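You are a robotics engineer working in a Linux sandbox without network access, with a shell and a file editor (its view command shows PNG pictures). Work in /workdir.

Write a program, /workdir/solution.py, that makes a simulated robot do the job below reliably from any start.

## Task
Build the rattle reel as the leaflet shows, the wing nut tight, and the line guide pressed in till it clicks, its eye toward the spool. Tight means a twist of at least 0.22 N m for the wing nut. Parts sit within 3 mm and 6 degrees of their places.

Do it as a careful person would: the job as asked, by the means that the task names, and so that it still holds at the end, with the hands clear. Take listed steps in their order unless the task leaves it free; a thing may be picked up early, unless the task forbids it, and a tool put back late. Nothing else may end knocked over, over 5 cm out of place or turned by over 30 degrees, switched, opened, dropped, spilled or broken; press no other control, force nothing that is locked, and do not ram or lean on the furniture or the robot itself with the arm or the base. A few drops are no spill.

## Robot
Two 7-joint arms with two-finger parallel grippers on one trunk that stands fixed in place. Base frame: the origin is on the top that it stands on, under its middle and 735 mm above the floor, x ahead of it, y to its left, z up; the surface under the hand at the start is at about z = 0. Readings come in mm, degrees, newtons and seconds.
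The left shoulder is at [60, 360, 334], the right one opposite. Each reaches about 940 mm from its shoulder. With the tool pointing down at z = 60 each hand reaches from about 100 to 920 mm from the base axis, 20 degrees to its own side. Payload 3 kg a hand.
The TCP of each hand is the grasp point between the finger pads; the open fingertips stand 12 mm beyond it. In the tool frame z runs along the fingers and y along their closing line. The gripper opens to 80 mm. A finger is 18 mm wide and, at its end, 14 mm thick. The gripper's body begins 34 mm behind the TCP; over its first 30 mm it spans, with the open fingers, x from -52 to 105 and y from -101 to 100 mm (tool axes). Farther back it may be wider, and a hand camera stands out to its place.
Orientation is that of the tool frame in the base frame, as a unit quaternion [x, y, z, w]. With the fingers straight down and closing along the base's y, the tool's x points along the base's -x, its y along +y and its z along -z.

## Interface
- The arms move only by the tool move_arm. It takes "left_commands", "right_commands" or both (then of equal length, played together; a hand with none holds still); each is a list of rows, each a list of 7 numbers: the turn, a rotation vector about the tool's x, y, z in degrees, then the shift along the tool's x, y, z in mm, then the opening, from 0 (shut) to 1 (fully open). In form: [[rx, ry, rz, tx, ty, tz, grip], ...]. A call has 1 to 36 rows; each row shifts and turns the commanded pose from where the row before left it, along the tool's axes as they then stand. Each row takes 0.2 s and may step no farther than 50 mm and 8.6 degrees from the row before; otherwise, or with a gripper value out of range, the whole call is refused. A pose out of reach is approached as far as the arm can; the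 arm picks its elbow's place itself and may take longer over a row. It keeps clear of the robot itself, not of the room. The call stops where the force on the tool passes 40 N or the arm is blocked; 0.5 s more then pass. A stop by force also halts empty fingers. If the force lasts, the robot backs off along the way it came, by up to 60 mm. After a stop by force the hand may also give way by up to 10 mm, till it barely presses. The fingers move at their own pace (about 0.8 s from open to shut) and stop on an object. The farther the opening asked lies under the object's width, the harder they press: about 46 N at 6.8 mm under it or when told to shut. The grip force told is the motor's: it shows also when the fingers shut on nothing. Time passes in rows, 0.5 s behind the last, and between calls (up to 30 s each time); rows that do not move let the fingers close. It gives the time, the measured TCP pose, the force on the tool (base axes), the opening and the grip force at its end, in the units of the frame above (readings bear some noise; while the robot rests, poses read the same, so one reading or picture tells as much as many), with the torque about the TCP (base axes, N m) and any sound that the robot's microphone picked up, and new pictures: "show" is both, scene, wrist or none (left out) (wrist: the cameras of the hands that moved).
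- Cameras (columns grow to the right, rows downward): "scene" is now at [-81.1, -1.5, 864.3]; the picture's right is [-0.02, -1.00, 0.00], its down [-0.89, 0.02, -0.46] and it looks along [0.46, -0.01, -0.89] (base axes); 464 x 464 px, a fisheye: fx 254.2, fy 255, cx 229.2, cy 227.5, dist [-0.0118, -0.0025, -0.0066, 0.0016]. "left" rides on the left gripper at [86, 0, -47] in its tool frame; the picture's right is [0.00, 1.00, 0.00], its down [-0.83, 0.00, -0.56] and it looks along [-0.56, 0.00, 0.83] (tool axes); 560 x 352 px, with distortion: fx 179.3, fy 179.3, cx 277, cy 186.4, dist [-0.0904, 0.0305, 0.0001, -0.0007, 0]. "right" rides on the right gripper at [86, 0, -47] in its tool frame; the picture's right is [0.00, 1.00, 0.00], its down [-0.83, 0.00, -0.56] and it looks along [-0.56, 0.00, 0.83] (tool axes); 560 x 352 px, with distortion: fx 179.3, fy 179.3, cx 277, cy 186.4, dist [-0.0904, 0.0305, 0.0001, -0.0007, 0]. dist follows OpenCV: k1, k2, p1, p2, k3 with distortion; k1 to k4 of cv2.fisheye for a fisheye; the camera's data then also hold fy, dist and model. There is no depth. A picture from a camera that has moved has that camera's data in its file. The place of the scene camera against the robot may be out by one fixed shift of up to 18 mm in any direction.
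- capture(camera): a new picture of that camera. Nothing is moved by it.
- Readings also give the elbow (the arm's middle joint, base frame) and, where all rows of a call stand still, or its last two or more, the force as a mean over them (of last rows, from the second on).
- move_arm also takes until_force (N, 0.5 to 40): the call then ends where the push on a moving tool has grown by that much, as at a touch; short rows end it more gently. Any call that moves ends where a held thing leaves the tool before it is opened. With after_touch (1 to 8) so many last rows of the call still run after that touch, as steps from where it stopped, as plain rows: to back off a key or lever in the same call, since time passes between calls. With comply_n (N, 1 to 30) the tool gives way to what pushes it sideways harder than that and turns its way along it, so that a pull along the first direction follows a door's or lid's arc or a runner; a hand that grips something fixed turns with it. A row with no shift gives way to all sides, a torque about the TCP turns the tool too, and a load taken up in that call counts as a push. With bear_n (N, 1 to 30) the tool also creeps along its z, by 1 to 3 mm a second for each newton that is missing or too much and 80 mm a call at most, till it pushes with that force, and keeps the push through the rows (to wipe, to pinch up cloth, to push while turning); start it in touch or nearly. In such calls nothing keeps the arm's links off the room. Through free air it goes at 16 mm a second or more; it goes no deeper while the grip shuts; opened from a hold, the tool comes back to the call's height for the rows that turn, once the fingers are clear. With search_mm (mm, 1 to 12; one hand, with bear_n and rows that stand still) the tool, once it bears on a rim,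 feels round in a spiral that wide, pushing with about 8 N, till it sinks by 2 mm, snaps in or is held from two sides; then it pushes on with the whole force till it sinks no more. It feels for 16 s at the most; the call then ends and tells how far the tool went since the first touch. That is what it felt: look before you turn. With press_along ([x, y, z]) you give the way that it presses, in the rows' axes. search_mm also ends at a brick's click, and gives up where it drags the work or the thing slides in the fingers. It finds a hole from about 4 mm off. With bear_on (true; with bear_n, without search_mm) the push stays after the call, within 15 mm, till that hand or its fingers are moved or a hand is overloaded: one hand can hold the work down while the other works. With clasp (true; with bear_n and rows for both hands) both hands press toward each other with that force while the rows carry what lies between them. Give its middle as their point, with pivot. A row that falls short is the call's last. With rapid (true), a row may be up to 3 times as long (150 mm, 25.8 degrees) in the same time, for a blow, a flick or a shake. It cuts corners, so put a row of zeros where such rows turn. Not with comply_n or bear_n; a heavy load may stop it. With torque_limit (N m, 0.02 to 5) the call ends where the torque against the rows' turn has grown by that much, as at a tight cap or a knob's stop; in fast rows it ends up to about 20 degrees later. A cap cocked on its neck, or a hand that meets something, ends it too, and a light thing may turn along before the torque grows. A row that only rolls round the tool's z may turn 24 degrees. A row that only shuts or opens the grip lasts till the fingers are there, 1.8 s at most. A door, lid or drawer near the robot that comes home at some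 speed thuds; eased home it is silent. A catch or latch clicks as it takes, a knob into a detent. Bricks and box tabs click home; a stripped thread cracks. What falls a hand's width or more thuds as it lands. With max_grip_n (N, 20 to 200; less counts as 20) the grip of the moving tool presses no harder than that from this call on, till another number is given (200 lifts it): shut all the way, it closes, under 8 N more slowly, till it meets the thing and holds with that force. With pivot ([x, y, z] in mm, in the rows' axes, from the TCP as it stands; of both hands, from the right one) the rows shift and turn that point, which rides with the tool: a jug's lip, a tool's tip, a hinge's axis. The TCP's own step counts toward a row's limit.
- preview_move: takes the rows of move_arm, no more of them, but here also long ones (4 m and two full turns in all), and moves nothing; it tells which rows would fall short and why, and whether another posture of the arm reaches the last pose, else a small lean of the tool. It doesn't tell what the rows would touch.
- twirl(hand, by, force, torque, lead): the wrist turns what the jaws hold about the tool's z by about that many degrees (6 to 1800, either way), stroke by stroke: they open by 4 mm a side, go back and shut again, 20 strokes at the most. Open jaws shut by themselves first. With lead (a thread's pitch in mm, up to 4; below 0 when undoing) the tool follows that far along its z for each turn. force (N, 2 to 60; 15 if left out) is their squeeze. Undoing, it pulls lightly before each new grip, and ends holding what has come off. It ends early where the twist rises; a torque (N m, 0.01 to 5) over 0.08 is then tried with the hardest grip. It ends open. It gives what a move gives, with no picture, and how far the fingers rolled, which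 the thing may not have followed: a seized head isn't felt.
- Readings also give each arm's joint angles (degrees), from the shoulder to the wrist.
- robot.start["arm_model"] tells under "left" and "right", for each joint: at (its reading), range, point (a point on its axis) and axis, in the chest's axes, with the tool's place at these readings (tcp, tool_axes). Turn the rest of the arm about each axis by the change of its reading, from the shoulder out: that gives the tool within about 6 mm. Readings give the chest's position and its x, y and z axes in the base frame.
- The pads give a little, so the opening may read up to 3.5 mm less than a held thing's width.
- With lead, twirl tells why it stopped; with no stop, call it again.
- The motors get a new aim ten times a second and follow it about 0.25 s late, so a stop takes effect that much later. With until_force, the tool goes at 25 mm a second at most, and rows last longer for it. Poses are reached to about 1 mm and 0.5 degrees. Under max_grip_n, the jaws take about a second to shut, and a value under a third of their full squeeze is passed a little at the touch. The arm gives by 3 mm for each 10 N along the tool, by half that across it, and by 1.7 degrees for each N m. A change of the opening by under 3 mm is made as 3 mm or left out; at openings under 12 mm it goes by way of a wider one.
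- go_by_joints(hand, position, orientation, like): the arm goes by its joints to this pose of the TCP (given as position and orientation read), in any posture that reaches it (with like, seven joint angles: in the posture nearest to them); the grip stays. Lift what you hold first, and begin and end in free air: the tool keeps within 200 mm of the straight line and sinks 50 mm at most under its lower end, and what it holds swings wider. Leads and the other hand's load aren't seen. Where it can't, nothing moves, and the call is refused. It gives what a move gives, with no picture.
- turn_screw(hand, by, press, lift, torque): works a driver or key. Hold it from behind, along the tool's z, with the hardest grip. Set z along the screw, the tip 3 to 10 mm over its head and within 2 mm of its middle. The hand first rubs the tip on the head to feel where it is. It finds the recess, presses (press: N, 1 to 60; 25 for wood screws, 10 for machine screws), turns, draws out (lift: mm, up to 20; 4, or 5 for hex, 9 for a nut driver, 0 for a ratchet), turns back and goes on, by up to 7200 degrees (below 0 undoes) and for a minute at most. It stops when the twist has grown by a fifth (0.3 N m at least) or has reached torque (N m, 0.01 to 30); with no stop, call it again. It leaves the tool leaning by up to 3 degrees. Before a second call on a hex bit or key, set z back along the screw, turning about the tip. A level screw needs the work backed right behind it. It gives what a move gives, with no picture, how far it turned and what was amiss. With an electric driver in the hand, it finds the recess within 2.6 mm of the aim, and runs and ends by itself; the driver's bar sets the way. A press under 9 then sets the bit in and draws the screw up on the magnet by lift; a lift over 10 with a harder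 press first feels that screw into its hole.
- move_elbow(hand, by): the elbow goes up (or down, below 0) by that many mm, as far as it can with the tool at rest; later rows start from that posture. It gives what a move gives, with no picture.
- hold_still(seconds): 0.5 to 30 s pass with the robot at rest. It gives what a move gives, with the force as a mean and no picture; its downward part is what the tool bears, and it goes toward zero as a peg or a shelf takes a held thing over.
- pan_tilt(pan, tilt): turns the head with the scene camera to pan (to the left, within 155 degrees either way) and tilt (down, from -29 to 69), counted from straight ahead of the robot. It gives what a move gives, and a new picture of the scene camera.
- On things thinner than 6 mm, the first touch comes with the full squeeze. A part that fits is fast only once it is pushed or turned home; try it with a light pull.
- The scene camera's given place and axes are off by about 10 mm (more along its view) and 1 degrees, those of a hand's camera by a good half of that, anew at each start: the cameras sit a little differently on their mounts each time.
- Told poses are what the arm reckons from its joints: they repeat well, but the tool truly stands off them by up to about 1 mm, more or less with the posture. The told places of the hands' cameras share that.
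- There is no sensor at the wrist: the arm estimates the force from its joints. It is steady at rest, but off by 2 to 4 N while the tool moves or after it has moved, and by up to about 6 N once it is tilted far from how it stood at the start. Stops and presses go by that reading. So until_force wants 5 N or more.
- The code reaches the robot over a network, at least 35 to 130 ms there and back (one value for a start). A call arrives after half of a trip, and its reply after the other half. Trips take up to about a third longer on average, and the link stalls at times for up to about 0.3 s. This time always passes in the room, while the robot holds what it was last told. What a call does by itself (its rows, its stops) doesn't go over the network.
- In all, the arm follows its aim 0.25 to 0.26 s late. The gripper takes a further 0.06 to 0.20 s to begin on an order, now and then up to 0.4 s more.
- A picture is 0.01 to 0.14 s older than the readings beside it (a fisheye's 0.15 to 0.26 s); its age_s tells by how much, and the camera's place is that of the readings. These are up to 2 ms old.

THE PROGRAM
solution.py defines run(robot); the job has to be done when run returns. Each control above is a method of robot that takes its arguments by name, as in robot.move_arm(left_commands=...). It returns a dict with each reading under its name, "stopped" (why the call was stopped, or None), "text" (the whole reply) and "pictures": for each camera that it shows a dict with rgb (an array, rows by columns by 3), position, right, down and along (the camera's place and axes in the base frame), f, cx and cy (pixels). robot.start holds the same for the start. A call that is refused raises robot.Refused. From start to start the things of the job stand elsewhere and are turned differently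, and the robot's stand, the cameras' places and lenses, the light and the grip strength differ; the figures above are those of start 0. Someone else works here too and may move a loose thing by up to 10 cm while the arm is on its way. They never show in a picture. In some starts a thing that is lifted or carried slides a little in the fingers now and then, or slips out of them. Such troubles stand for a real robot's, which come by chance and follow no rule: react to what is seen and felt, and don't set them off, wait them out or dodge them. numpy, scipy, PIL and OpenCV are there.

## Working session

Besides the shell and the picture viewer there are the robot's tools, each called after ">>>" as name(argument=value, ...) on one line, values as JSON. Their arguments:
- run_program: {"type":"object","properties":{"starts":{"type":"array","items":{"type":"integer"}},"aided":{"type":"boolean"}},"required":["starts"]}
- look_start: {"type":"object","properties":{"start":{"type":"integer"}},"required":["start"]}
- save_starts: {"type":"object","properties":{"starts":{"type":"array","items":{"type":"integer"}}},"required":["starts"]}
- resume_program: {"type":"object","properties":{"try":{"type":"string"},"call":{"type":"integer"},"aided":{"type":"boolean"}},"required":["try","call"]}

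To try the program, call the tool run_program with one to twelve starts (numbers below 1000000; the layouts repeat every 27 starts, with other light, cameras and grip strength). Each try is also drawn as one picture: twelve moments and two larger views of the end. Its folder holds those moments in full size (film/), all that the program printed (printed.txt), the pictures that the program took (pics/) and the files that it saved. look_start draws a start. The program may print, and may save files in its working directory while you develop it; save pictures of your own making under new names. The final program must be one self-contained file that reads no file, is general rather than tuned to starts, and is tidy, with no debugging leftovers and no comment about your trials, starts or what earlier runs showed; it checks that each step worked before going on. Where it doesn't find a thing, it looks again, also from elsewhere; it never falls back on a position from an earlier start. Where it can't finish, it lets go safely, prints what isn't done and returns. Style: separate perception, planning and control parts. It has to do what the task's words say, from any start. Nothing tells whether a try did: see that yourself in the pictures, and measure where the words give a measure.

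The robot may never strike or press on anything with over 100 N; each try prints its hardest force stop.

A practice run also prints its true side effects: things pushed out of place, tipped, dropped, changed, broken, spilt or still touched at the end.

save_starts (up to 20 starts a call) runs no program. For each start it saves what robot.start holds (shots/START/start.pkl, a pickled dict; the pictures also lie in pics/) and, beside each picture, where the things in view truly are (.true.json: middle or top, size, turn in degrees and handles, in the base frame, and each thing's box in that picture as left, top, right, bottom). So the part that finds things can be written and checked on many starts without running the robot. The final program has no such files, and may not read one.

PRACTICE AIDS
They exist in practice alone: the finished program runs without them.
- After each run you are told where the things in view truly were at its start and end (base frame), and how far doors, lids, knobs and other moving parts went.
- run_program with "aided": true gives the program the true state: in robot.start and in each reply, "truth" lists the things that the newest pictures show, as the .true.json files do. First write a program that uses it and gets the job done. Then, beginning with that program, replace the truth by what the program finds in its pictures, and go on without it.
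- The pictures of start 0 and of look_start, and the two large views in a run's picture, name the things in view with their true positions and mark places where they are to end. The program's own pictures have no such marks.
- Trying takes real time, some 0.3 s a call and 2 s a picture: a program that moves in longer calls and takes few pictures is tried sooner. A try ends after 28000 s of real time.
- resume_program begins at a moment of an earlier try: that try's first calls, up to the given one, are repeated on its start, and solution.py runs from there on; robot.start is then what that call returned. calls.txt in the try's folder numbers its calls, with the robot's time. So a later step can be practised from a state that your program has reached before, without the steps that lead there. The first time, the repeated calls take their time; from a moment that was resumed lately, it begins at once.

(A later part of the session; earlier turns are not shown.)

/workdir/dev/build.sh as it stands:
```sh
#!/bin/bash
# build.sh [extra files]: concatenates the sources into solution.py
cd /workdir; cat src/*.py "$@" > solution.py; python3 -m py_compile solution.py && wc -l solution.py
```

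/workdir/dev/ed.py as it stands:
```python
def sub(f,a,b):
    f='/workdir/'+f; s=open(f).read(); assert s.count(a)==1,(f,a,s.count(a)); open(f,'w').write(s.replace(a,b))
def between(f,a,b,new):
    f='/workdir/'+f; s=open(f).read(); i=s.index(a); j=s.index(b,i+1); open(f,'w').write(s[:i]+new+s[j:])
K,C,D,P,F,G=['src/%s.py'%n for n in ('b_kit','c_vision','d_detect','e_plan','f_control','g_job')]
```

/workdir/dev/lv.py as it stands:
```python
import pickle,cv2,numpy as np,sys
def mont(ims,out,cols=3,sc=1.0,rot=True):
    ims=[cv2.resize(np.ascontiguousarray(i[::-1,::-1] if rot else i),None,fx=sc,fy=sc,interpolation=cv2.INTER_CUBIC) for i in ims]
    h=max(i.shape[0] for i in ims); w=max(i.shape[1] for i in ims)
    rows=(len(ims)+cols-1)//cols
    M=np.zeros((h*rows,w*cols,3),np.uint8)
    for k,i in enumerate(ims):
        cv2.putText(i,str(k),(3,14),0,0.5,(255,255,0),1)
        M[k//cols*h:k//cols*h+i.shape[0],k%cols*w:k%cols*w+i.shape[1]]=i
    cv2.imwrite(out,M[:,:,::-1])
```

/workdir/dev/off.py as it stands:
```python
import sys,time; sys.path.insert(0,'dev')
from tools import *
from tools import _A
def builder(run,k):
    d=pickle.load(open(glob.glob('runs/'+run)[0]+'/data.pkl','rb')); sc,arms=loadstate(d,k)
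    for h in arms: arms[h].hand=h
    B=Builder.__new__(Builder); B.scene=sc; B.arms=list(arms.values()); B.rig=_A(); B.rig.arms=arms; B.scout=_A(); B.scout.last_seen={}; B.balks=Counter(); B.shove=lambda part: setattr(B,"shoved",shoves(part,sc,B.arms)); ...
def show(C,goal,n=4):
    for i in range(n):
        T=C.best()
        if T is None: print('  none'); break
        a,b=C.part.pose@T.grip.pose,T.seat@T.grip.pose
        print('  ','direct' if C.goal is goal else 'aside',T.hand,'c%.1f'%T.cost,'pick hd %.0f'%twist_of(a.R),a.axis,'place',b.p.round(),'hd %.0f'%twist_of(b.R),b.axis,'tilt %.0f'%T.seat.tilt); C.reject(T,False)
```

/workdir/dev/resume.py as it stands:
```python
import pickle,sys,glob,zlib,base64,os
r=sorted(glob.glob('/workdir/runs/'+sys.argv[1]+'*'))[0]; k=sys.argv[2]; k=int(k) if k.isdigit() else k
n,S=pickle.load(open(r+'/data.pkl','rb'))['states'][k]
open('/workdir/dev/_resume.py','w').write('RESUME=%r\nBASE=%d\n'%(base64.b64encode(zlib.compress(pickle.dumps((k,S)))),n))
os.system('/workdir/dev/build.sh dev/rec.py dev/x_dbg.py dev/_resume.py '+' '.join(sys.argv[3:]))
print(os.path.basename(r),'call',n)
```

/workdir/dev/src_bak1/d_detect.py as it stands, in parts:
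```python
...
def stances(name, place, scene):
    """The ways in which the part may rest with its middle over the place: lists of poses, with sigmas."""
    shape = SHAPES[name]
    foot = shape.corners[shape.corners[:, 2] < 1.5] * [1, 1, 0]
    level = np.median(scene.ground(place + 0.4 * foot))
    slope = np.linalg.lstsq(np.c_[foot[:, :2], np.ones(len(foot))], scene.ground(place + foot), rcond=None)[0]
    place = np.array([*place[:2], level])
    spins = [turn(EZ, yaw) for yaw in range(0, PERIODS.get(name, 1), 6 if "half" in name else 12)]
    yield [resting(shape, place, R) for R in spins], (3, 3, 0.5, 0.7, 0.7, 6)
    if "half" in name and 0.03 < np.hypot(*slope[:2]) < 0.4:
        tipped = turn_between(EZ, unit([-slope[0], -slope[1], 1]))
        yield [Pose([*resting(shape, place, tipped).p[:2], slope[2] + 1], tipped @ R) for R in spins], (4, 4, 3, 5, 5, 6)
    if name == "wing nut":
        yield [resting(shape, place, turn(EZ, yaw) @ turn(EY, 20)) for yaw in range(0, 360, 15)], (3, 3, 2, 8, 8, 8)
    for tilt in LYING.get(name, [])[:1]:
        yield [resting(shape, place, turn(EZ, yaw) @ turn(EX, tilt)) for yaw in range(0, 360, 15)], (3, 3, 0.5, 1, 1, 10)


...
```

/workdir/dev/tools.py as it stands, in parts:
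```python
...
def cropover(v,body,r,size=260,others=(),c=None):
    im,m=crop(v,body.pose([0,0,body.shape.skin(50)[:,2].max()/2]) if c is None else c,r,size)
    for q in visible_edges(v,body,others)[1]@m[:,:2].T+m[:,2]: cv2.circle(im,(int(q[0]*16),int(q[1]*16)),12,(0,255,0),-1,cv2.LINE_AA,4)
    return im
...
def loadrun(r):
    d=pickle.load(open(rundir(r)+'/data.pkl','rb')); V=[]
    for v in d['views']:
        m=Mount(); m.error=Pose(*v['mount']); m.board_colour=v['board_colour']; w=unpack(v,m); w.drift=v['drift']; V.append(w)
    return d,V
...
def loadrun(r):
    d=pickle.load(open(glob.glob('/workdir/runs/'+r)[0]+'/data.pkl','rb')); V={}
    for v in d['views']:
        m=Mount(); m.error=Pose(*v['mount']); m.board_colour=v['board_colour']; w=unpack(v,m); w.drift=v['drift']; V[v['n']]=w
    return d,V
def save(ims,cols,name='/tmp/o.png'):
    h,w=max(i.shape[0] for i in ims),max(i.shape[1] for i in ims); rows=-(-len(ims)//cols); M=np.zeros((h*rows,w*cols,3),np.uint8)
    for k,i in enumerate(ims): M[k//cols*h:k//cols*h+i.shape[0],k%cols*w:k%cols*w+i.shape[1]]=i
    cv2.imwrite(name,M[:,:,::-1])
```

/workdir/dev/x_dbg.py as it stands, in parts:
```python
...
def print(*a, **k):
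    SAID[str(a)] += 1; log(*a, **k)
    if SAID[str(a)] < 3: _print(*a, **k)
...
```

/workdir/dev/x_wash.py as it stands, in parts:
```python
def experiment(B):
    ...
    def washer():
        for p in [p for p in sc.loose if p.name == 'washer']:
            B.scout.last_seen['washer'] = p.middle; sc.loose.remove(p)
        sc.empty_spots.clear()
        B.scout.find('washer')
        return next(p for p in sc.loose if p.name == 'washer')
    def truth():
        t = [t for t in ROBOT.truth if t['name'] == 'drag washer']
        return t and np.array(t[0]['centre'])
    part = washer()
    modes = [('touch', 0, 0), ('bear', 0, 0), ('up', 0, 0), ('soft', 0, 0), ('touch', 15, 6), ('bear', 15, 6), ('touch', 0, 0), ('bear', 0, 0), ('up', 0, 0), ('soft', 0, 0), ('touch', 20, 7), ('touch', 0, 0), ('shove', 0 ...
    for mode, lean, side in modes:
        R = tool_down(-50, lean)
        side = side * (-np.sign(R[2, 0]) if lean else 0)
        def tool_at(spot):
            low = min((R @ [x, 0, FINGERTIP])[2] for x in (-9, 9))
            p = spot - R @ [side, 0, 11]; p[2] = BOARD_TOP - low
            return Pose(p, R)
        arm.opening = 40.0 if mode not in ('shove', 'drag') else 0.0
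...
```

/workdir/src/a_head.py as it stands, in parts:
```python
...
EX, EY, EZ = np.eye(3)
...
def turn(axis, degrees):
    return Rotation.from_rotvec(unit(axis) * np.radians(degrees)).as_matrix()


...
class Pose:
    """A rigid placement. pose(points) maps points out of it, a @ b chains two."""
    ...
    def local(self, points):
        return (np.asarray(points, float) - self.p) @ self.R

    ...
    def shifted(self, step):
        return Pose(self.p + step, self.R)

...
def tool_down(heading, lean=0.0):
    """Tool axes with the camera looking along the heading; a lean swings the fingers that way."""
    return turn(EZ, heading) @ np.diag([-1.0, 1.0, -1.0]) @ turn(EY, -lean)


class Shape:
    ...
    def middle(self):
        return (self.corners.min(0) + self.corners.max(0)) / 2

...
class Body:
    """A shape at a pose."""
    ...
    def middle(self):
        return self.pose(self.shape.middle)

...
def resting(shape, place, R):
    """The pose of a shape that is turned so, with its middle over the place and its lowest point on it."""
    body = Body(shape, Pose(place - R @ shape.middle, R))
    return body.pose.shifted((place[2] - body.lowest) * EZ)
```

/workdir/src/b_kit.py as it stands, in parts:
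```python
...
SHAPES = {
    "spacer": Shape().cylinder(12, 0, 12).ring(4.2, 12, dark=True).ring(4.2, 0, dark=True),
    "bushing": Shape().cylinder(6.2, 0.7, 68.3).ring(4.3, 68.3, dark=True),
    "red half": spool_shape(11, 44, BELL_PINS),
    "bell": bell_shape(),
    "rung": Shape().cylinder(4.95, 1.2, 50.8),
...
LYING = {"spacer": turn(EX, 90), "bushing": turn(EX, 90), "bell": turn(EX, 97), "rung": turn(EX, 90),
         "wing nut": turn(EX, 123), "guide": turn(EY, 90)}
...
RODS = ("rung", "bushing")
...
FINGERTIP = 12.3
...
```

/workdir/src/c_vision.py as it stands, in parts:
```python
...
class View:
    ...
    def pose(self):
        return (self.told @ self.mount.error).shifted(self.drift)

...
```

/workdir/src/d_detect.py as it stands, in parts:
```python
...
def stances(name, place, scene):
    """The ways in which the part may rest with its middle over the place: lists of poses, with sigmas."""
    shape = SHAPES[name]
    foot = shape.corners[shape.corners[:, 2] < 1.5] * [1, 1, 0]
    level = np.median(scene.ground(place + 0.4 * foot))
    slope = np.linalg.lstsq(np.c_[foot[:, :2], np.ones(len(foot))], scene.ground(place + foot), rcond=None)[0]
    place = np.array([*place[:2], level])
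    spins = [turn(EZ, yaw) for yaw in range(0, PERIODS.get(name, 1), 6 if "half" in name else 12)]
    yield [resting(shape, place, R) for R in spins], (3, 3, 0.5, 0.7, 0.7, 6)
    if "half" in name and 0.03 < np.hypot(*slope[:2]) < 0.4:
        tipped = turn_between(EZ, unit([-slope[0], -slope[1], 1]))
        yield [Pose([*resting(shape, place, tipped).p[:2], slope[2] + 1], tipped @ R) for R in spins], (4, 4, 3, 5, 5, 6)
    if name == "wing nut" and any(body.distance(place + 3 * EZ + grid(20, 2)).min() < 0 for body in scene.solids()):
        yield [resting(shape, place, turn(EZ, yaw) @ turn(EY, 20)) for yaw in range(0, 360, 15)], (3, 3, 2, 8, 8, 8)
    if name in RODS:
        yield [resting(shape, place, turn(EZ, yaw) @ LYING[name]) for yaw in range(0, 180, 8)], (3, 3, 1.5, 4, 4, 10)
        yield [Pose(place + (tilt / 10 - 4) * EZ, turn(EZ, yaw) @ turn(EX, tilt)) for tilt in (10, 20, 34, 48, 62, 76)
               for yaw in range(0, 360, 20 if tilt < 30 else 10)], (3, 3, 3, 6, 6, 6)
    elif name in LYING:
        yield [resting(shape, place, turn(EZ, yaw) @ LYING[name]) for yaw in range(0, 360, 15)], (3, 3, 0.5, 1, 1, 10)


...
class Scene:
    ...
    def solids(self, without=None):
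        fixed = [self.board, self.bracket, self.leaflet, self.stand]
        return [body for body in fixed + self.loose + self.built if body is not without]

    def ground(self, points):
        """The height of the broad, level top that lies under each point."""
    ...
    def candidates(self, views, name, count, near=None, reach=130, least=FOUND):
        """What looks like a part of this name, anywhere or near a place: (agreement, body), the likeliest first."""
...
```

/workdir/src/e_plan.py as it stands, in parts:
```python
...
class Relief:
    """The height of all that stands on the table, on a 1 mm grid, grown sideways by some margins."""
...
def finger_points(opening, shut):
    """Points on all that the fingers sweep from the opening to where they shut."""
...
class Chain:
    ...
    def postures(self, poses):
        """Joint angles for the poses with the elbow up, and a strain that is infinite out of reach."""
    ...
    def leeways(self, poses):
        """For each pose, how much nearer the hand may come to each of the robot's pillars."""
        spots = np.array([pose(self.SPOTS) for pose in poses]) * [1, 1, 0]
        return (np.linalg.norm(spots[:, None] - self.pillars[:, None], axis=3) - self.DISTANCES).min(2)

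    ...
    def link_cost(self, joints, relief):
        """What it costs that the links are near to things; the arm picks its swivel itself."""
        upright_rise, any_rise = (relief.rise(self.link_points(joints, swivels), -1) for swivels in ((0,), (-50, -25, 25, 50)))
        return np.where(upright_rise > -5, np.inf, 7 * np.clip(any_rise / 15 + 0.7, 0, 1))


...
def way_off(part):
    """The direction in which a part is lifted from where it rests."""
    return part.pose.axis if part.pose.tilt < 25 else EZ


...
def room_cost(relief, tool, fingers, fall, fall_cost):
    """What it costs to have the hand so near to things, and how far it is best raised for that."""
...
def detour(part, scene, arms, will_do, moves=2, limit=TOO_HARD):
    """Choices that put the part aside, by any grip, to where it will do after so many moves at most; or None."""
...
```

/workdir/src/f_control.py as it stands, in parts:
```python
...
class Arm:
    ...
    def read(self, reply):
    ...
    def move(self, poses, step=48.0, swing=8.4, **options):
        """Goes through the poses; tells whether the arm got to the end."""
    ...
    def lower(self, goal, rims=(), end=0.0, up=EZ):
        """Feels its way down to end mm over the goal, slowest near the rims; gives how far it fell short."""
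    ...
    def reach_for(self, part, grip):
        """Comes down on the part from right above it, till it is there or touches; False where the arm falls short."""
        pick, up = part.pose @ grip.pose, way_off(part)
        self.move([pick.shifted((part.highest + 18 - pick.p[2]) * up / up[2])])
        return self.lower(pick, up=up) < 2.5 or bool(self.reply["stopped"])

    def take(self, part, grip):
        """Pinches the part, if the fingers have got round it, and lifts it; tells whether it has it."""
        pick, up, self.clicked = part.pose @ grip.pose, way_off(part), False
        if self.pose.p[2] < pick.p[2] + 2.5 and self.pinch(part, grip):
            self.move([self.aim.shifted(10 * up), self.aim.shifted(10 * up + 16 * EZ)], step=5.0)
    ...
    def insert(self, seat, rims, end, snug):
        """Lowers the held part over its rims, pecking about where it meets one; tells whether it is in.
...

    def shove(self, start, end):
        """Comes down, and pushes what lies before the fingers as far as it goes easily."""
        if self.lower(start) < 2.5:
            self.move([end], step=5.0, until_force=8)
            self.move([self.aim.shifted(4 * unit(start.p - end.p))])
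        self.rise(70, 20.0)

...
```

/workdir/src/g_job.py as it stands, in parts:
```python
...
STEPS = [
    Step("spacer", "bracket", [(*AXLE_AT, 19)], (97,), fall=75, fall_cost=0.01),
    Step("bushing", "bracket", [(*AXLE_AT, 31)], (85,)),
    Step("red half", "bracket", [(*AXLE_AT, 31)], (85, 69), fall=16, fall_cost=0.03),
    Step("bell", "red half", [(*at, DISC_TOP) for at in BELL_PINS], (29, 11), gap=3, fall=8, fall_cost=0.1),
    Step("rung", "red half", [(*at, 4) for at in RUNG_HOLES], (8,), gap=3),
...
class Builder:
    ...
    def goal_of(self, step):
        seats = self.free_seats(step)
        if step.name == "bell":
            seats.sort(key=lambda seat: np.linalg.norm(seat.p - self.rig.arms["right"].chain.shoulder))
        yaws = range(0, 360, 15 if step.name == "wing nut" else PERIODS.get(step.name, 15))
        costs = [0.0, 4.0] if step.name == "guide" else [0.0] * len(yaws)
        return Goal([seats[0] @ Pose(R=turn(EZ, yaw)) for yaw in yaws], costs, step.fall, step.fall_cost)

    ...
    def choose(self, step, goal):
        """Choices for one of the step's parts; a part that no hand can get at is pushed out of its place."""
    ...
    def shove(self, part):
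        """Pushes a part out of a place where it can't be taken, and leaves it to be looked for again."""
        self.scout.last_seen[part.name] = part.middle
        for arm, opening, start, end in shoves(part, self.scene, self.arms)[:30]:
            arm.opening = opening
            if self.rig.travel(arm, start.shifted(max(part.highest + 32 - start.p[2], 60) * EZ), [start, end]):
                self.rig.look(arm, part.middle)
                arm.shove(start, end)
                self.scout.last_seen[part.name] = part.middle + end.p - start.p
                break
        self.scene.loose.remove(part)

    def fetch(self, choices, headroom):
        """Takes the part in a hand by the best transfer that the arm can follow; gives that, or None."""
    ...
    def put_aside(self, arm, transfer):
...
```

```bash
cd /workdir; python3 - <<'EOF'
s=open('dev/x_wash.py').read()
s=s.replace("""    part = washer()
    modes""","""    part = next(p for p in sc.loose if p.name == 'washer')
    ch = detour(part, sc, B.arms, lambda: True); T = B.fetch(ch, 40); B.put_aside(rig.arms[T.hand], T)
    part = washer(); print('washer at', part.middle)
    modes""")
open('dev/x_wash.py','w').write(s)
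EOF
python3 dev/resume.py 069_start362 0 dev/x_wash.py
```

```text
2787 solution.py
069_start362 call 73
```

>>> resume_program(try="069_start362", call=73, aided=true)

```text
start 362: the program ran to its end; ended at 148 s after 14 calls; force stops 0; side effects: none; picture: runs/075_start362/film.png
truly, at the start (base frame, mm): spool spacer middle [192.0, -129.0, 18.0], turned -110.0 degrees; spool bushing middle [377.0, -111.0, 47.0], turned -45.0 degrees; red spool half middle [105.0, -176.0, 31.0], turned -142.0 degrees; cream spool half middle [173.0, 67.0, 24.0], turned 134.0 degrees; reel bell middle [560.0, -344.0, 9.0], turned 24.0 degrees; reel bell middle [296.0, -47.0, 21.0], turned -35.0 degrees; reel bell middle [308.0, -304.0, 21.0], turned -142.0 degrees; spool rung middle [451.0, -249.0, 42.0], turned -45.0 degrees; spool rung middle [487.0, -284.0, 42.0], turned -45.0 degrees; spool rung middle [522.0, -320.0, 42.0], turned -45.0 degrees; spool rung middle [490.0, -210.0, 42.0], turned -45.0 degrees; spool rung middle [525.0, -245.0, 42.0], turned -45.0 degrees; spool rung middle [561.0, -281.0, 42.0], turned -45.0 degrees; drag washer middle [419.0, -153.0, 22.0], turned -45.0 degrees; wing nut middle [470.0, -163.0, 22.0], turned -153.0 degrees; line guide middle [430.0, -411.0, 49.0], turned -45.0 degrees
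truly, at the end (base frame, mm): spool spacer middle [192.0, -129.0, 18.0], turned -110.0 degrees; spool bushing middle [377.0, -111.0, 47.0], turned -45.0 degrees; red spool half middle [105.0, -176.0, 31.0], turned -141.0 degrees; cream spool half middle [172.0, 67.0, 24.0], turned 134.0 degrees; reel bell middle [295.0, -47.0, 21.0], turned -35.0 degrees; spool rung middle [451.0, -249.0, 42.0], turned -45.0 degrees; spool rung middle [486.0, -284.0, 42.0], turned -45.0 degrees; spool rung middle [490.0, -210.0, 42.0], turned -45.0 degrees; spool rung middle [525.0, -245.0, 42.0], turned -45.0 degrees; spool rung middle [561.0, -280.0, 42.0], turned -45.0 degrees; drag washer middle [409.0, -139.0, 18.0], turned -36.0 degrees; wing nut middle [469.0, -162.0, 22.0], turned -153.0 degrees; reel parts board middle [320.0, -167.0, 18.0], turned -45.0 degrees; reel bracket middle [288.0, -199.0, 70.0], turned -45.0 degrees; reel leaflet middle [512.0, -3.0, 133.0], turned -45.0 degrees; orange cloth middle [659.0, -479.0, 22.0], its own corners [[566.0, -492.0, 13.0], [646.0, -501.0, 1.0], [671.0, -584.0, 20.0], [679.0, -371.0, 1.0]], 25% lying open
  STOP 85 [ 393.1 -137.   104.6] stopped in row 4 (left hand): the held thing left the tool; the commanded pose is now the 
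FAIL at 0 call 87 ck_hold     raise Slip(f"the {name} slipped out of the fingers") <run_path>.Slip: the washer slipped out of the fingers
```

```bash
cd /workdir; python3 - <<'EOF'
s=open('dev/x_wash.py').read()
s=s.replace("""    ch = detour(part, sc, B.arms, lambda: True); T = B.fetch(ch, 40); B.put_aside(rig.arms[T.hand], T)
""","""    for _ in range(4):
        try:
            ch = detour(part, sc, B.arms, lambda: True)
            if not ch: B.shove(part); part = washer(); continue
            T = B.fetch(ch, 40); B.put_aside(rig.arms[T.hand], T); break
        except Mishap as m:
            print(m); part = washer()
            if np.linalg.norm(part.middle[:2] - (419, -153)) > 60 and np.linalg.norm(part.middle[:2] - (304, -215)) > 120: break
""")
open('dev/x_wash.py','w').write(s)
EOF
python3 dev/resume.py 069_start362 0 dev/x_wash.py; grep -v "^  ODD" runs/075_start362/log.txt | head; grep -c . runs/075_start362/calls.txt; tail -14 runs/075_start362/calls.txt | cut -c1-250
```

```text
2794 solution.py
069_start362 call 73
 take ASIDE tilt 0>0 l c3.4 lean -19 hd -90>165 fall 2 agr 0.69 moved [ 0.   0.1 -0. ] w 23.5/26
  STOP 85 [ 393.1 -137.   104.6] stopped in row 4 (left hand): the held thing left the tool; the commanded pose is now the 
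FAIL at 0 call 87 ck_hold     raise Slip(f"the {name} slipped out of the fingers") <run_path>.Slip: the washer slipped out of the fingers 
Traceback (most recent call last):
  File "solution.py", line 2724, in run
    experiment(B) if 'experiment' in globals() else B.assemble()
    ~~~~~~~~~~^^^
  File "solution.py", line 2748, in experiment
    ch = detour(part, sc, B.arms, lambda: True); T = B.fetch(ch, 40); B.put_aside(rig.arms[T.hand], T)
                                                                      ~~~~~~~~~~~^^^^^^^^^^^^^^^^^^^^^
87
74 134.2 s preview_move
75 137.6 s move_arm
76 138.4 s move_arm
77 138.6 s preview_move
78 139.3 s move_arm
79 139.8 s preview_move
80 140.6 s move_arm
81 141.9 s move_arm
82 143.3 s move_arm
83 145.3 s move_arm
84 145.5 s preview_move
85 146.7 s move_arm
86 146.8 s preview_move
87 148.2 s move_arm
```

>>> resume_program(try="069_start362", call=73, aided=true)

```text
start 362: the program ran to its end; ended at 467 s after 244 calls; force stops 1, the hardest at 40 N; side effects: none; picture: runs/076_start362/film.png
truly, at the start (base frame, mm): spool spacer middle [192.0, -129.0, 18.0], turned -110.0 degrees; spool bushing middle [377.0, -111.0, 47.0], turned -45.0 degrees; red spool half middle [105.0, -176.0, 31.0], turned -142.0 degrees; cream spool half middle [173.0, 67.0, 24.0], turned 134.0 degrees; reel bell middle [560.0, -344.0, 9.0], turned 24.0 degrees; reel bell middle [296.0, -47.0, 21.0], turned -35.0 degrees; reel bell middle [308.0, -304.0, 21.0], turned -142.0 degrees; spool rung middle [451.0, -249.0, 42.0], turned -45.0 degrees; spool rung middle [487.0, -284.0, 42.0], turned -45.0 degrees; spool rung middle [522.0, -320.0, 42.0], turned -45.0 degrees; spool rung middle [490.0, -210.0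, 42.0], turned -45.0 degrees; spool rung middle [525.0, -245.0, 42.0], turned -45.0 degrees; spool rung middle [561.0, -281.0, 42.0], turned -45.0 degrees; drag washer middle [419.0, -153.0, 22.0], turned -45.0 degrees; wing nut middle [470.0, -163.0, 22.0], turned -153.0 degrees; line guide middle [430.0, -411.0, 49.0], turned -45.0 degrees
truly, at the end (base frame, mm): spool spacer middle [192.0, -129.0, 18.0], turned -110.0 degrees; spool bushing middle [377.0, -111.0, 47.0], turned -45.0 degrees; red spool half middle [105.0, -176.0, 31.0], turned -142.0 degrees; cream spool half middle [164.0, 80.0, 23.0], turned 125.0 degrees; reel bell middle [560.0, -344.0, 9.0], turned 24.0 degrees; reel bell middle [296.0, -47.0, 21.0], turned -35.0 degrees; reel bell middle [309.0, -304.0, 21.0], turned -142.0 degrees; spool rung middle [451.0, -249.0, 42.0], turned -45.0 degrees; spool rung middle [487.0, -284.0, 42.0], turned -45.0 degrees; spool rung middle [522.0, -320.0, 42.0], turned -45.0 degrees; spool rung middle [490.0, -210.0, 42.0], turned -45.0 degrees; spool rung middle [526.0, -245.0, 42.0], turned -45.0 degrees; drag washer middle [180.0, 20.0, 14.0], turned -171.0 degrees; wing nut middle [470.0, -163.0, 22.0], turned -153.0 degrees; reel leaflet middle [512.0, -3.0, 133.0], turned -45.0 degrees
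washer at [227.9 -33.5  13.7]
touch 0 err [-0.9 -0.4  0.3] z -0.1 -0.1 1.1 1.2 w 24.4 24.4 24.4
bear 0 err [-0.5  0.2  0.3] z -0.3 -0.3 1.5 1.7 w 24.4 24.4 24.4
 HARD 132 left [226.9 -32.9  24.1] [-0.2 -0.2  0.1] stopped in row 8 (left hand): the force on the tool passed its limit at 40 N (th
up 0 err [-1.  -0.7  0.4] z -0.2 -0.2 0.1 0.2 w 24.4 24.4 24.4
soft 0 err [-1.  -0.2  0.4] z -0.3 -0.4 0.9 1.1 w 24.6 24.6 24.6
touch 15 err [-0.5  0.2  0.4] z -0.2 -0.1 -1.0 -0.2 w 23.8 23.8 23.8
bear 15 err [-1.6 -0.2  0.4] z -0.1 -0.3 -0.1 1.7 w 23.5 23.5 23.5
touch 0 err [-0.9 -0.2  0.4] z -0.5 -0.5 0.6 0.4 w 23.8 23.8 23.8
  STOP 196 [228.8 -36.8  38. ] stopped in row 5 (left hand): the held thing left the tool; the commanded pose is now the 
bear 0 err [-0.6 -0.   0.4] z -0.6 -0.7 0.1 2.8 w 23.8 23.8 0.0
up 0 err [-0.6 -0.1  0.4] z -0.7 -0.7 3.7 1.8 w 23.8 23.8 23.8
soft 0 err [-1.2 -0.3  0.4] z -0.5 -0.6 1.0 1.3 w 24.1 24.1 24.1
touch 20 err [-1.5 -0.3  0.4] z -0.3 -0.3 4.1 0.8 w 23.5 23.5 23.5
touch 0 err [-1.  -0.1  0.4] z -0.6 -0.6 2.3 1.8 w 23.8 23.8 23.8
shove 0 z -0.5 -0.4 [-1.7 -0.5  1.3] [ 0.4 -0.5 -0.7] True moved [-33.  40.   0.]
drag 0 z -0.4 -0.3 [-1.   0.6  1.2] [-3.7 -0.5  3. ] True moved [ 19. -20.   0.]
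shove 15 z -0.6 0.0 [-1.  -0.2 -0.2] [-0.9 -0.3 -0.8] True moved [-36.  36.   0.]
END call 317 t 467 short 0 11
```

```bash
cd /workdir; cat > /tmp/e.py <<'EOF'
import sys; sys.path.insert(0,'dev')
from ed import *
sub(F,'''        """Comes down on the part from right above it, till it is there or touches; False where the arm falls short."""
        pick, up = part.pose @ grip.pose, way_off(part)
        self.move([pick.shifted((part.highest + 18 - pick.p[2]) * up / up[2])])
        return self.lower(pick, up=up) < 2.5 or bool(self.reply["stopped"])
''','''        """Comes down on the part from right above it, till it is there or touches; False where the arm falls short.

        For a pinch by the very fingertips, these feel for the ground.
        """
        pick, up = part.pose @ grip.pose, way_off(part)
        by_the_tips = grip.pose.local(grip.pinch)[2] > FINGERTIP - 1
        self.move([pick.shifted((part.highest + 18 - pick.p[2]) * up / up[2])])
        return self.lower(pick, end=-3.5 * by_the_tips, up=up) < 2.5 or bool(self.reply["stopped"])
''')
sub(F,'''    def shove(self, start, end):
        """Comes down, and pushes what lies before the fingers as far as it goes easily."""
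        if self.lower(start) < 2.5:
            self.move([end], step=5.0, until_force=8)
''','''    def shove(self, start, end, thin):
        """Comes down, onto the ground for a thin part, and pushes what lies before the fingers as far as it goes easily."""
        self.lower(start, end=-3.5 * thin)
        if self.pose.p[2] < start.p[2] + 2.5:
            self.move([self.aim.shifted(end.p - start.p)], step=5.0, until_force=8)
''')
sub(G,"arm.shove(start, end)","arm.shove(start, end, thin=part.highest - part.lowest < 5)")
sub(D,'''    if name == "wing nut" and any(''','''    if name in ("washer", "wing nut") and any(''')
sub(D,'''    if name in RODS:
        yield [resting(shape, place, turn(EZ, yaw) @ LYING[name]) for yaw in range(0, 180, 8)]''','''    if name == "wing nut":
        yield [resting(shape, place, turn(EZ, yaw) @ turn(EX, 90) @ turn(EZ, roll))
               for yaw in range(0, 360, 15) for roll in (-20, 0, 20)], (3, 3, 0.5, 4, 4, 10)
    if name in RODS:
        yield [resting(shape, place, turn(EZ, yaw) @ LYING[name]) for yaw in range(0, 180, 8)]''')
EOF
python3 /tmp/e.py; sed -i 's/lambda arm, r, b, s, e: print(.  SHOVE/lambda arm, r, b, s, e, thin: print(\x27  SHOVE/' dev/x_dbg.py; grep -n SHOVE dev/x_dbg.py; dev/build.sh; cat dev/tools.py | head -80; grep -v "^  ODD" runs/069_start361/log.txt | cut -c1-170 | sed -n '/call 3[5-9][0-9]/,$p' | head -30
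```

```text
63:hook(Arm, 'shove', lambda arm, r, b, s, e, thin: print('  SHOVE', arm.hand, s.p, e.p, s.axis))
2608 solution.py
import pickle,sys,glob,os
from lv import mont
exec(''.join(open(f).read() for f in sorted(glob.glob('/workdir/src/*.py'))))
np.set_printoptions(precision=2,suppress=True,linewidth=160)
def overlay(view,bodies,others=(),sc=4,pad=12,box=None,grip=False,draw=True):
    E=[visible_edges(view,b,[*bodies,*others],grip)[1] for b in bodies]; A=np.vstack(E)
    if box is None:
        if not len(A): return np.zeros((20,20,3),np.uint8)
        lo=np.maximum(A.min(0)-pad,0).astype(int); hi=np.minimum(A.max(0)+pad,view.rgb.shape[1::-1]).astype(int)
    else: lo,hi=np.array(box[:2]),np.array(box[2:])
    if sc>20: sc=sc/max(hi-lo)
    im=cv2.resize(view.rgb[lo[1]:hi[1],lo[0]:hi[0]],None,fx=sc,fy=sc,interpolation=cv2.INTER_CUBIC)
    if draw:
      for e,col in zip(E,itertools.cycle([(0,255,0),(0,255,255),(255,0,255)])):
        for q in (e-lo+0.5)*sc-0.5: cv2.circle(im,(int(q[0]*16),int(q[1]*16)),10,col,-1,cv2.LINE_AA,4)
    return im
def old_views():
    M={h:Mount() for h in HANDS}
    for h,d in [('left',[2.69,-2.22,-3.37]),('right',[3.66,2.7,-1])]:
        M[h].error=Pose(np.array(d)@CAMERA_IN_TOOL.R,Rotation.from_rotvec([-.5,.28,-.28],degrees=True).as_matrix())
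    out=[]
    for f in ['005','006']:
        out.append([View(v['pic'],M[v['h']],Pose(*v['pose']),v['w']) for v in pickle.load(open(f'/workdir/runs/{f}_start0/views.pkl','rb'))])
    return M,out[0],out[1]
def measure(views,make,dims,pose,sig,reaches=(5,4,3,2,2,1.5,1.5),others=(),dsig=2.0,drift=0.3,fixed=()):
    """joint fit of dimensions and pose"""
    keys=[k for k in dims if k not in fixed]; dims=dict(dims); body=Body(make(**dims),pose); n=len(keys)
    S=np.r_[np.full(n,dsig),np.array(sig)*[1,1,1,.01745,.01745,.01745],np.full(3*len(views),drift)]; tot=np.zeros(len(S))
    for reach in reaches:
        JJ=[];MM=[];WW=[]
        for v,view in enumerate(views):
            eye=body.pose.local(view.eye); P0=body.pose(body.shape.edges(eye)[0])
            pts,px,nr,dk=visible_edges(view,body,others)
            if not len(pts): continue
            idx=np.array([np.abs(P0-p).sum(1).argmin() for p in pts])
            m,w=match_edges(view,px,nr,dk,reach)
            g=np.stack([((view.project(pts+0.05*e)[0]-px)*nr).sum(1)/0.05 for e in np.eye(3)],1)
            J=np.zeros((len(pts),len(S)))
            for i,k in enumerate(keys):
                for h in (1e-5,-1e-5):
                    P1=body.pose(make(**{**dims,k:dims[k]+h}).edges(eye)[0])
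                    if len(P1)==len(P0): J[:,i]=((P1-P0)[idx]*g).sum(1)/h; break
            J[:,n:n+6]=np.c_[g,np.cross(pts-body.pose.p,g)]; J[:,n+6+3*v:n+9+3*v]=-g
            JJ.append(J*S);MM.append(m);WW.append(w)
        J,m,w0=np.vstack(JJ),np.concatenate(MM),np.concatenate(WW); st=np.zeros(len(S))
        for sc in (.7*reach,.5*reach,.35*reach,.3*reach):
            w=w0/(1+((m-J@st)/sc)**2)**2/.49; H=J.T@(J*w[:,None])+np.eye(len(S)); st=np.linalg.solve(H,J.T@(w*m)-tot)
        tot+=st; d=st*S
        for i,k in enumerate(keys): dims[k]+=d[i]
        body=Body(make(**dims),body.pose.turned(Rotation.from_rotvec(d[n+3:n+6]).as_matrix()).shifted(d[n:n+3]))
        for v,view in enumerate(views): view.drift=view.drift+d[n+6+3*v:n+9+3*v]
    sd=np.sqrt(np.diag(np.linalg.inv(H)))*S
    print(' '.join('%s=%.2f(%.2f)'%(k,dims[k],sd[i]) for i,k in enumerate(keys)),'| p',body.pose.p,'yaw %.2f tilt %.2f'%(body.pose.yaw,body.pose.tilt),'share %.2f'%np.mean(w0*(np.abs(m-J@st)<.7)))
    return body
NAMES = {"spool spacer": "spacer", "spool bushing": "bushing", "red spool half": "red half", "cream spool half": "cream half", "reel bell": "bell", "spool rung": "rung", "drag washer": "washer", "wing nut": "wing nut", "line guide": "guide"}
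def unpack(v,mount):
    tool=Pose(*v['tool']); cam=tool@CAMERA_IN_TOOL
    pic=dict(rgb=cv2.imdecode(v['jpg'],1),f=v['focal'][0],fy=v['focal'][1],cx=v['centre'][0],cy=v['centre'][1],dist=v['dist'],position=cam.p,right=cam.R[:,0],down=cam.R[:,1],along=cam.R[:,2])
    w=View(pic,mount,tool,v['opening']); w.meta=v; return w
def load(f):
    d=pickle.load(open(f,'rb')); M={h:Mount() for h in HANDS}
    return d,M,[unpack(v,M[v['hand']]) for v in d['views']]
def show_mount(m): return 't',(CAMERA_IN_TOOL.R@m.error.p).round(2),'r',Rotation.from_matrix(m.error.R).as_rotvec(degrees=True).round(2)
def cal(s):
    d,M,V=load(f'/workdir/runs/010_start{s}/data.pkl'); c=pickle.load(open('/workdir/dev/cal.pkl','rb'))[s]
    for h in HANDS: M[h].error=Pose(*c[0][h])
    for v,dr in zip(V,c[1]): v.drift=dr
    sc=Scene(Pose(*c[2])); sc.bracket.pose=Pose(*c[3]); return d,sc,V
STARTS=[0,2,3,7,8,9,12,21,23,24]
def crop(v,c,r,size=260):
    px=v.project(np.array([c],float))[0][0]; rr=r*179/np.linalg.norm(v.eye-c)*1.1
    m=np.array([[size/2/rr,0,size/2-px[0]*size/2/rr],[0,size/2/rr,size/2-px[1]*size/2/rr]])
    return cv2.warpAffine(v.rgb,m,(size,size),flags=cv2.INTER_CUBIC),m
def cropover(v,body,r,size=260,others=(),c=None):
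    im,m=crop(v,body.pose([0,0,body.shape.skin(50)[:,2].max()/2]) if c is None else c,r,size)
    for q in visible_edges(v,body,others)[1]@m[:,:2].T+m[:,2]: cv2.circle(im,(int(q[0]*16),int(q[1]*16)),12,(0,255,0),-1,cv2.LINE_AA,4)
    return im
def true_bodies(d):
    out=[]
    for t in d['truth']:
13 place_part washer call 350 t 571 short 0
 take l c0.7 lean 0 hd -165>-30 fall 2 agr 0.77 moved [ 0.1  0.3 -0. ] w 24.5/26
 held 0.45 end 3.9 d [-0.2 -0.1 -0.3] [ 0.   1.7 -0. ] off [ 0.4  0.  -0.7] 
 seen True 0.66 n104 [ 0.2 -0.1 -0.7] true (array([-0.8,  0.9, -0.1]), 67.0, 0)
14 place_part wing nut call 370 t 598 short 0
 take ASIDE tilt 0>0 l c6.2 lean 0 hd -136>-48 fall 0 agr 0.62 moved [-0.2 -0.9 -0. ] w 38.8/42
  STOP 382 [ 145.8 -173.7  102.5] stopped in row 4 (left hand): the held thing left the tool; the commanded pose is now the 
Trying again: the wing nut slipped out of the fingers.
14 place_part wing nut call 384 t 617 short 0
 search wing nut 3 [(np.float64(0.37), array([ 175., -261.,    8.]), 123)]
 search wing nut 2 []
 search wing nut 7 []
 search wing nut 3 []
 search wing nut 3 []
 search wing nut 3 []
 search wing nut 0 []
 search wing nut 3 []
 search wing nut 0 []
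 search wing nut 0 []
 search wing nut 2 []
 search wing nut 0 []
 search wing nut 3 []
 search wing nut 3 []
 search wing nut 3 []
 search wing nut 3 []
 search wing nut 3 []
 search wing nut 3 [(np.float64(0.4), array([ 561., -183.,   12.]), 19)]
 search wing nut 2 []
Trying again: no wing nut lies where a hand can take it.
14 place_part wing nut call 804 t 1090 short 140
```

```bash
cd /workdir; sed -n '80,140p' dev/tools.py; cat > dev/t.py <<'EOF'
from off import *
d,V=loadrun('069_start361'); B=builder('069_start361','c384'); sc=B.scene
ks=sorted(k for k in V if k>384); print(ks[:12])
t=[t for t in V[ks[2]].meta['truth'] if t['name']=='wing nut']; print(t)
for group in (ks[:3],ks[3:5]):
    vs=[V[k] for k in group]
    r=sc.candidates(vs,'wing nut',2,near=np.array([160,-230,0.]),reach=100,least=0.2)
    print([(round(a,2),b.middle,round(b.pose.tilt),b.pose.R[2]) for a,b in r])
    if r: save([cropover(v,r[0][1],30,300,sc.solids()) for v in vs],3); part=r[0][1]
sc.loose.append(part)
t0=time.time(); goal=B.goal_of(STEPS[7])
try:
    C=B.choose(STEPS[7],goal); show(C,goal)
except Mishap as m: print(m,[(a.hand,o,s.p,e.p) for a,o,s,e in B.shoved[:4]])
print(time.time()-t0)
EOF
python3 -c "import sys,os;sys.path.insert(0,'dev');exec(open('dev/t.py').read())"
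```

```text
    for t in d['truth']:
        if t['name'] in NAMES:
            n=NAMES[t['name']]; b=Body(SHAPES[n],upright([*t['centre'][:2],t['centre'][2]-t['size'][2]/2],t['yaw']),n); b.t=t
            if t['tilt']<3: b.pose.p[2]=t['foot_top_z'][0]
            out.append(b)
    return out
def rundir(r): return glob.glob('/workdir/runs/%03d_start*'%int(r))[0]
def loadrun(r):
    d=pickle.load(open(rundir(r)+'/data.pkl','rb')); V=[]
    for v in d['views']:
        m=Mount(); m.error=Pose(*v['mount']); m.board_colour=v['board_colour']; w=unpack(v,m); w.drift=v['drift']; V.append(w)
    return d,V
class _A: pass
def loadstate(d,k):
    S=d['states'][k][1]; sc=Scene(Pose(*S['fixed'][0])); sc.bracket.pose=Pose(*S['fixed'][1]); sc.leaflet.pose=Pose(*S['fixed'][2])
    sc.loose,sc.built=([Body(SHAPES[n],Pose(*p),n) for n,p in S[q]] for q in ('loose','built'))
    arms={}
    for h in HANDS:
        a=arms[h]=_A(); a.chain=Chain(S['model'],h); a.joints=a.chain.rest; a.parked=S['arms'][h][3]
    return sc,arms
def heldbody(v):
    n,p,R=v.meta['held']; return Body(SHAPES[n],v.tool.shifted(v.drift)@Pose(p,R),n)
def loadrun(r):
    d=pickle.load(open(glob.glob('/workdir/runs/'+r)[0]+'/data.pkl','rb')); V={}
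    for v in d['views']:
        m=Mount(); m.error=Pose(*v['mount']); m.board_colour=v['board_colour']; w=unpack(v,m); w.drift=v['drift']; V[v['n']]=w
    return d,V
def save(ims,cols,name='/tmp/o.png'):
    h,w=max(i.shape[0] for i in ims),max(i.shape[1] for i in ims); rows=-(-len(ims)//cols); M=np.zeros((h*rows,w*cols,3),np.uint8)
    for k,i in enumerate(ims): M[k//cols*h:k//cols*h+i.shape[0],k%cols*w:k%cols*w+i.shape[1]]=i
    cv2.imwrite(name,M[:,:,::-1])
[388, 392, 396, 400, 404, 412, 416, 420, 428, 432, 436, 440]
[{'name': 'wing nut', 'centre': [175.0, -250.0, 9.0], 'size': [41.0, 18.0, 21.0], 'yaw': 158.0, 'tilt': 90, 'foot_top_z': [-7.0, 24.0]}]
[(np.float64(0.52), array([ 174.25, -251.38,    9.12]), 96, array([ 0.31,  0.94, -0.1 ])), (np.float64(0.24), array([ 107.59, -133.33,   21.49]), 0, array([-0.,  0.,  1.]))]
[(np.float64(0.46), array([ 175.8 , -252.01,    8.89]), 94, array([ 0.34,  0.94, -0.07])), (np.float64(0.26), array([ 109.86, -138.22,   22.31]), 0, array([ 0., -0.,  1.]))]
no wing nut lies where a hand can take it [('left', 80.0, array([ 165.28, -238.48,   14.58]), array([ 129.93, -203.13,   14.58])), ('left', 80.0, array([ 165.28, -238.48,   14.58]), array([ 101.64, -174.84,   14.58])), ('left', 80.0, array([ 120.74, -193.94,   14.58]), array([ 156.09, -229.29,   14.58])), ('left', 80.0, array([ 119.23, -195.45,   13.2 ]), array([ 154.58, -230.8 ,   13.2 ]))]
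4.349721670150757
```

```bash
cd /workdir; grep -v "^  ODD" runs/069_start365/log.txt | cut -c1-170 | sed -n '1,60p'
```

```text
 search red half 7 [(np.float64(0.82), array([ 138., -115.,   34.]), 0), (np.float64(0.35), array([182.,  16.,  35.]), 0)]
 search cream half 7 [(np.float64(0.89), array([182.,  16.,  24.]), 0)]
 search bell 7 [(np.float64(0.71), array([ 170., -267.,    9.]), 0), (np.float64(0.68), array([ 249., -331.,    9.]), 0), (np.float64(0.44), array([ 296., -118.,   21.]),
 search bell 3 [(np.float64(0.56), array([ 295., -118.,   21.]), 0)]
 search spacer 7 [(np.float64(0.89), array([ 245., -275.,   19.]), 0), (np.float64(0.39), array([ 62., -83.,  24.]), 89)]
 search wing nut 7 [(np.float64(0.72), array([ 414., -311.,   22.]), 0)]
0 place_part spacer call 49 t 92 short 0
 take l c0.5 lean 0 hd -105>-105 fall 51 agr 0.89 moved [-0.1  0.  -0. ] w 22.6/24
 held 0.88 end 50.7 d [-0.4 -0.1  0. ] [-0.1  0.3  0. ] off [ 0.2 -0.2 -0.5] 
 seen True 0.95 n103 [-0.3  0.3  0.1] true (array([-0.7, -0.1, -0.7]), -27.0, 0)
1 place_part bushing call 69 t 130 short 0
 take l c2.5 lean 0 hd -90>-105 fall 0 agr 0.48 moved [ 0.3 -0.3  0. ] w 11.8/12
 held 0.93 end 0.0 d [-0.3 -0.  -0.9] [-0.2  0.3  0. ] off [ 0.2 -0.2 -0.4] 
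 seen True 0.89 n156 [-0.4 -0.1 -0.1] true (array([-0.4,  0.2, -0.2]), -60.0, 0)
2 move_away wing nut call 89 t 160 short 0
 take ASIDE tilt 0>0 l c8.6 lean 0 hd -151>-90 fall 0 agr 0.65 moved [ 0.  -0.4  0. ] w 3.2/4
2 move_away bell call 106 t 182 short 0
 take ASIDE tilt 0>0 l c9.1 lean 9 hd -140>-75 fall 0 agr 0.79 moved [ 0.3 -0.4  0. ] w 13.5/14
2 place_part red half call 123 t 208 short 0
 take l c1.9 lean 0 hd -93>-127 fall 8 agr 0.82 moved [ 0.1 -0.1 -0. ] w 21.1/22
 held 0.69 end 8.6 d [-0.2 -0.2 -0.3] [-0.1 -0.1  0.1] off [ 0.2 -0.4 -0.4] 
 seen True 0.71 n541 [ 0.1  0.7 -0.7] true (array([-0.2,  0.3, -0.7]), -165.0, 0)
3 place_part bell call 143 t 239 short 0
 take l c1.8 lean -20 hd -180>-135 fall 0 agr 0.54 moved [-0.6  0.4  0. ] w 13.9/14
 held 0.69 end 3.0 d [ 0.  -0.1 -0.1] [0.  1.3 0. ] off [ 0.4 -0.2 -0.5] yaw 75.1
 seen False 0.00 n0 [0. 0. 0.] true (array([-0.8, -0.5,  0.1]), -96.0, 0)
 seen True 0.53 n64 [-0.1 -0.4 -0. ] true (array([-0.8, -0.5,  0.1]), -96.0, 0)
4 place_part bell call 170 t 281 short 0
 take l c2.6 lean 19 hd -146>-75 fall 3 agr 0.70 moved [ 0.4 -0.3  0. ] w 13.9/14
 held 0.43 end 4.0 d [ 0.1 -0.   0.6] [-0.   0.4  0. ] off [ 0.1 -0.7 -0.5] yaw 75.0
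 seen True 0.71 n81 [-0.1  0.2  0.1] true (array([-0.4,  0.3,  0.2]), -82.0, 0)
5 place_part bell call 190 t 313 short 0
  missed left 0.0 14 [2.5 0.  7. ] [ 0.   0.  10.5] [-0.3 -0.2 -0.9]
Trying again: the fingers missed the bell.
5 place_part bell call 201 t 328 short 0
 search bell 3 [(np.float64(0.72), array([ 176., -325.,    9.]), 0), (np.float64(0.44), array([ 295., -205.,   63.]), 97)]
  SHOVE right [ 206.9 -340.2   18.9] [ 206.9 -390.2   18.9] [-0.6 -0.3 -0.7]
Trying again: no bell lies where a hand can take it.
5 place_part bell call 232 t 382 short 4
 search bell 0 []
  UNWIND right True
 search bell 7 [(np.float64(0.71), array([ 172., -367.,    9.]), 0), (np.float64(0.31), array([ 289., -231.,   64.]), 0)]
Trying again: no bell lies where a hand can take it.
5 place_part bell call 337 t 474 short 45
 search bell 0 []
 search bell 7 [(np.float64(0.74), array([ 172., -367.,   10.]), 0)]
Trying again: no bell lies where a hand can take it.
5 place_part bell call 427 t 569 short 73
 search bell 0 []
 search bell 7 [(np.float64(0.76), array([ 171., -368.,    9.]), 0), (np.float64(0.31), array([ 288., -231.,   64.]), 0)]
Trying again: no bell lies where a hand can take it.
5 place_part bell call 522 t 685 short 101
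 search bell 0 []
 search bell 7 [(np.float64(0.75), array([ 171., -367.,    9.]), 0), (np.float64(0.34), array([ 288., -231.,   64.]), 0)]
Trying again: no bell lies where a hand can take it.
5 place_part bell call 617 t 796 short 129
 search bell 0 []
 search bell 7 [(np.float64(0.72), array([ 172., -367.,   10.]), 0), (np.float64(0.32), array([ 288., -231.,   64.]), 0)]
Trying again: no bell lies where a hand can take it.
5 place_part bell call 707 t 884 short 157
```

View /tmp/o.png

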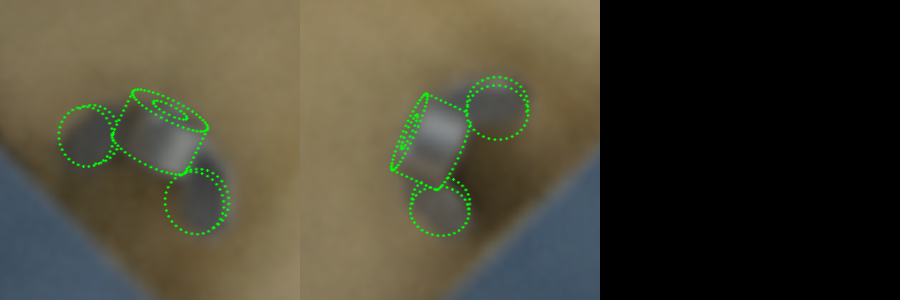

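```bash
cd /workdir; cat > dev/t.py <<'EOF'
from off import *
B=builder('069_start365','c201'); sc=B.scene
for spot in [(176,-325),(172,-367),(160,-290),(150,-440)]:
    part=Body(SHAPES['bell'],Pose([*spot,0.]),'bell'); sc.loose.append(part)
    relief=Relief(sc.solids(part)); print(spot)
    for lean in (-20,-31,-43,-54,-66,31,43,54):
        row=''
        for hd in range(0,360,15):
            R=tool_down(hd,lean); best='.'
            for side in (0,4.5,-4.5):
                tool=Pose(part.pose([0,0,10.5])-R@[side,0,8],R)
                rc=room_cost(relief,tool,finger_points(28,14),0,0)[0]
                lw=B.arms[0].chain.leeways([tool]).min()
                if lw<-4: best=max(best,'.'); continue
                if np.isinf(rc): best=max(best,'R'); continue
                c=[2*a.chain.postures([tool])[1][0]+a.chain.link_cost(a.chain.postures([tool])[0],relief)[0] for a in B.arms]
                best=max(best,'U' if np.isinf(min(c)) else 'r' if c[0]<c[1] else 'l')
            row+=best
        print('  %4d'%lean,row)
    goal=B.goal_of(STEPS[3])
    try: C=B.choose(STEPS[3],goal); show(C,goal,2)
    except Mishap as m: print(m,[(a.hand,o,s.p,e.p-s.p) for a,o,s,e in B.shoved[:2]])
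    sc.loose=[p for p in sc.loose if p is not part]
print([a.hand for a in B.arms])
EOF
python3 -c "import sys,os;sys.path.insert(0,'dev');exec(open('dev/t.py').read())"; grep -n "def tool_down" -A6 src/a_head.py
```

```text
(176, -325)
   -20 ........................
   -31 ........................
   -43 ........................
   -54 RRRRR.................RR
   -66 RRRRRR................RR
    31 ........................
    43 ...........RRRRRR.......
    54 ..........RRRRRRR.......
   direct right c15.7 pick hd -30 [-0.7   0.4  -0.59] place [ 329. -221.   76.] hd -15 [-0.78  0.21 -0.59] tilt 0
  none
(172, -367)
   -20 ........................
   -31 ........................
   -43 ........................
   -54 RRR...................RR
   -66 RRRR.................RRR
    31 ........................
    43 ...........RR...........
    54 .........RRRRRR.........
no bell lies where a hand can take it [('right', 80.0, array([ 193.76, -387.92,   16.13]), array([  70.  , -121.24,    0.  ])), ('right', 80.0, array([ 205.73, -374.02,   16.13]), array([  36.23, -135.23,    0.  ]))]
(160, -290)
   -20 ........................
   -31 ........................
   -43 ........................
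   -54 RRRRRRR................R
   -66 RRRRRRR................R
    31 ..............R.........
    43 ............RRRRRR......
    54 ...........RRRRRRRR.....
no bell lies where a hand can take it []
(150, -440)
   -20 ........................
   -31 ........................
   -43 ........................
   -54 R.................RRRRRR
   -66 RR................RRRRRR
    31 ........................
    43 .......RRRRRR...........
    54 ......RRRRRRR...........
   aside right c9.9 pick hd -45 [-0.57  0.57 -0.59] place [289. -80.  33.] hd 135 [ 0.57 -0.57 -0.59] tilt 0
   aside right c12.7 pick hd -15 [-0.78  0.21 -0.59] place [289. -80.  33.] hd 135 [ 0.57 -0.57 -0.59] tilt 0
['left', 'right']
101:def tool_down(heading, lean=0.0):
102-    """Tool axes with the camera looking along the heading; a lean swings the fingers that way."""
103-    return turn(EZ, heading) @ np.diag([-1.0, 1.0, -1.0]) @ turn(EY, -lean)
104-
105-
106-class Shape:
107-    """Edges that a thing shows and the solids that it fills, in its own frame."""
```

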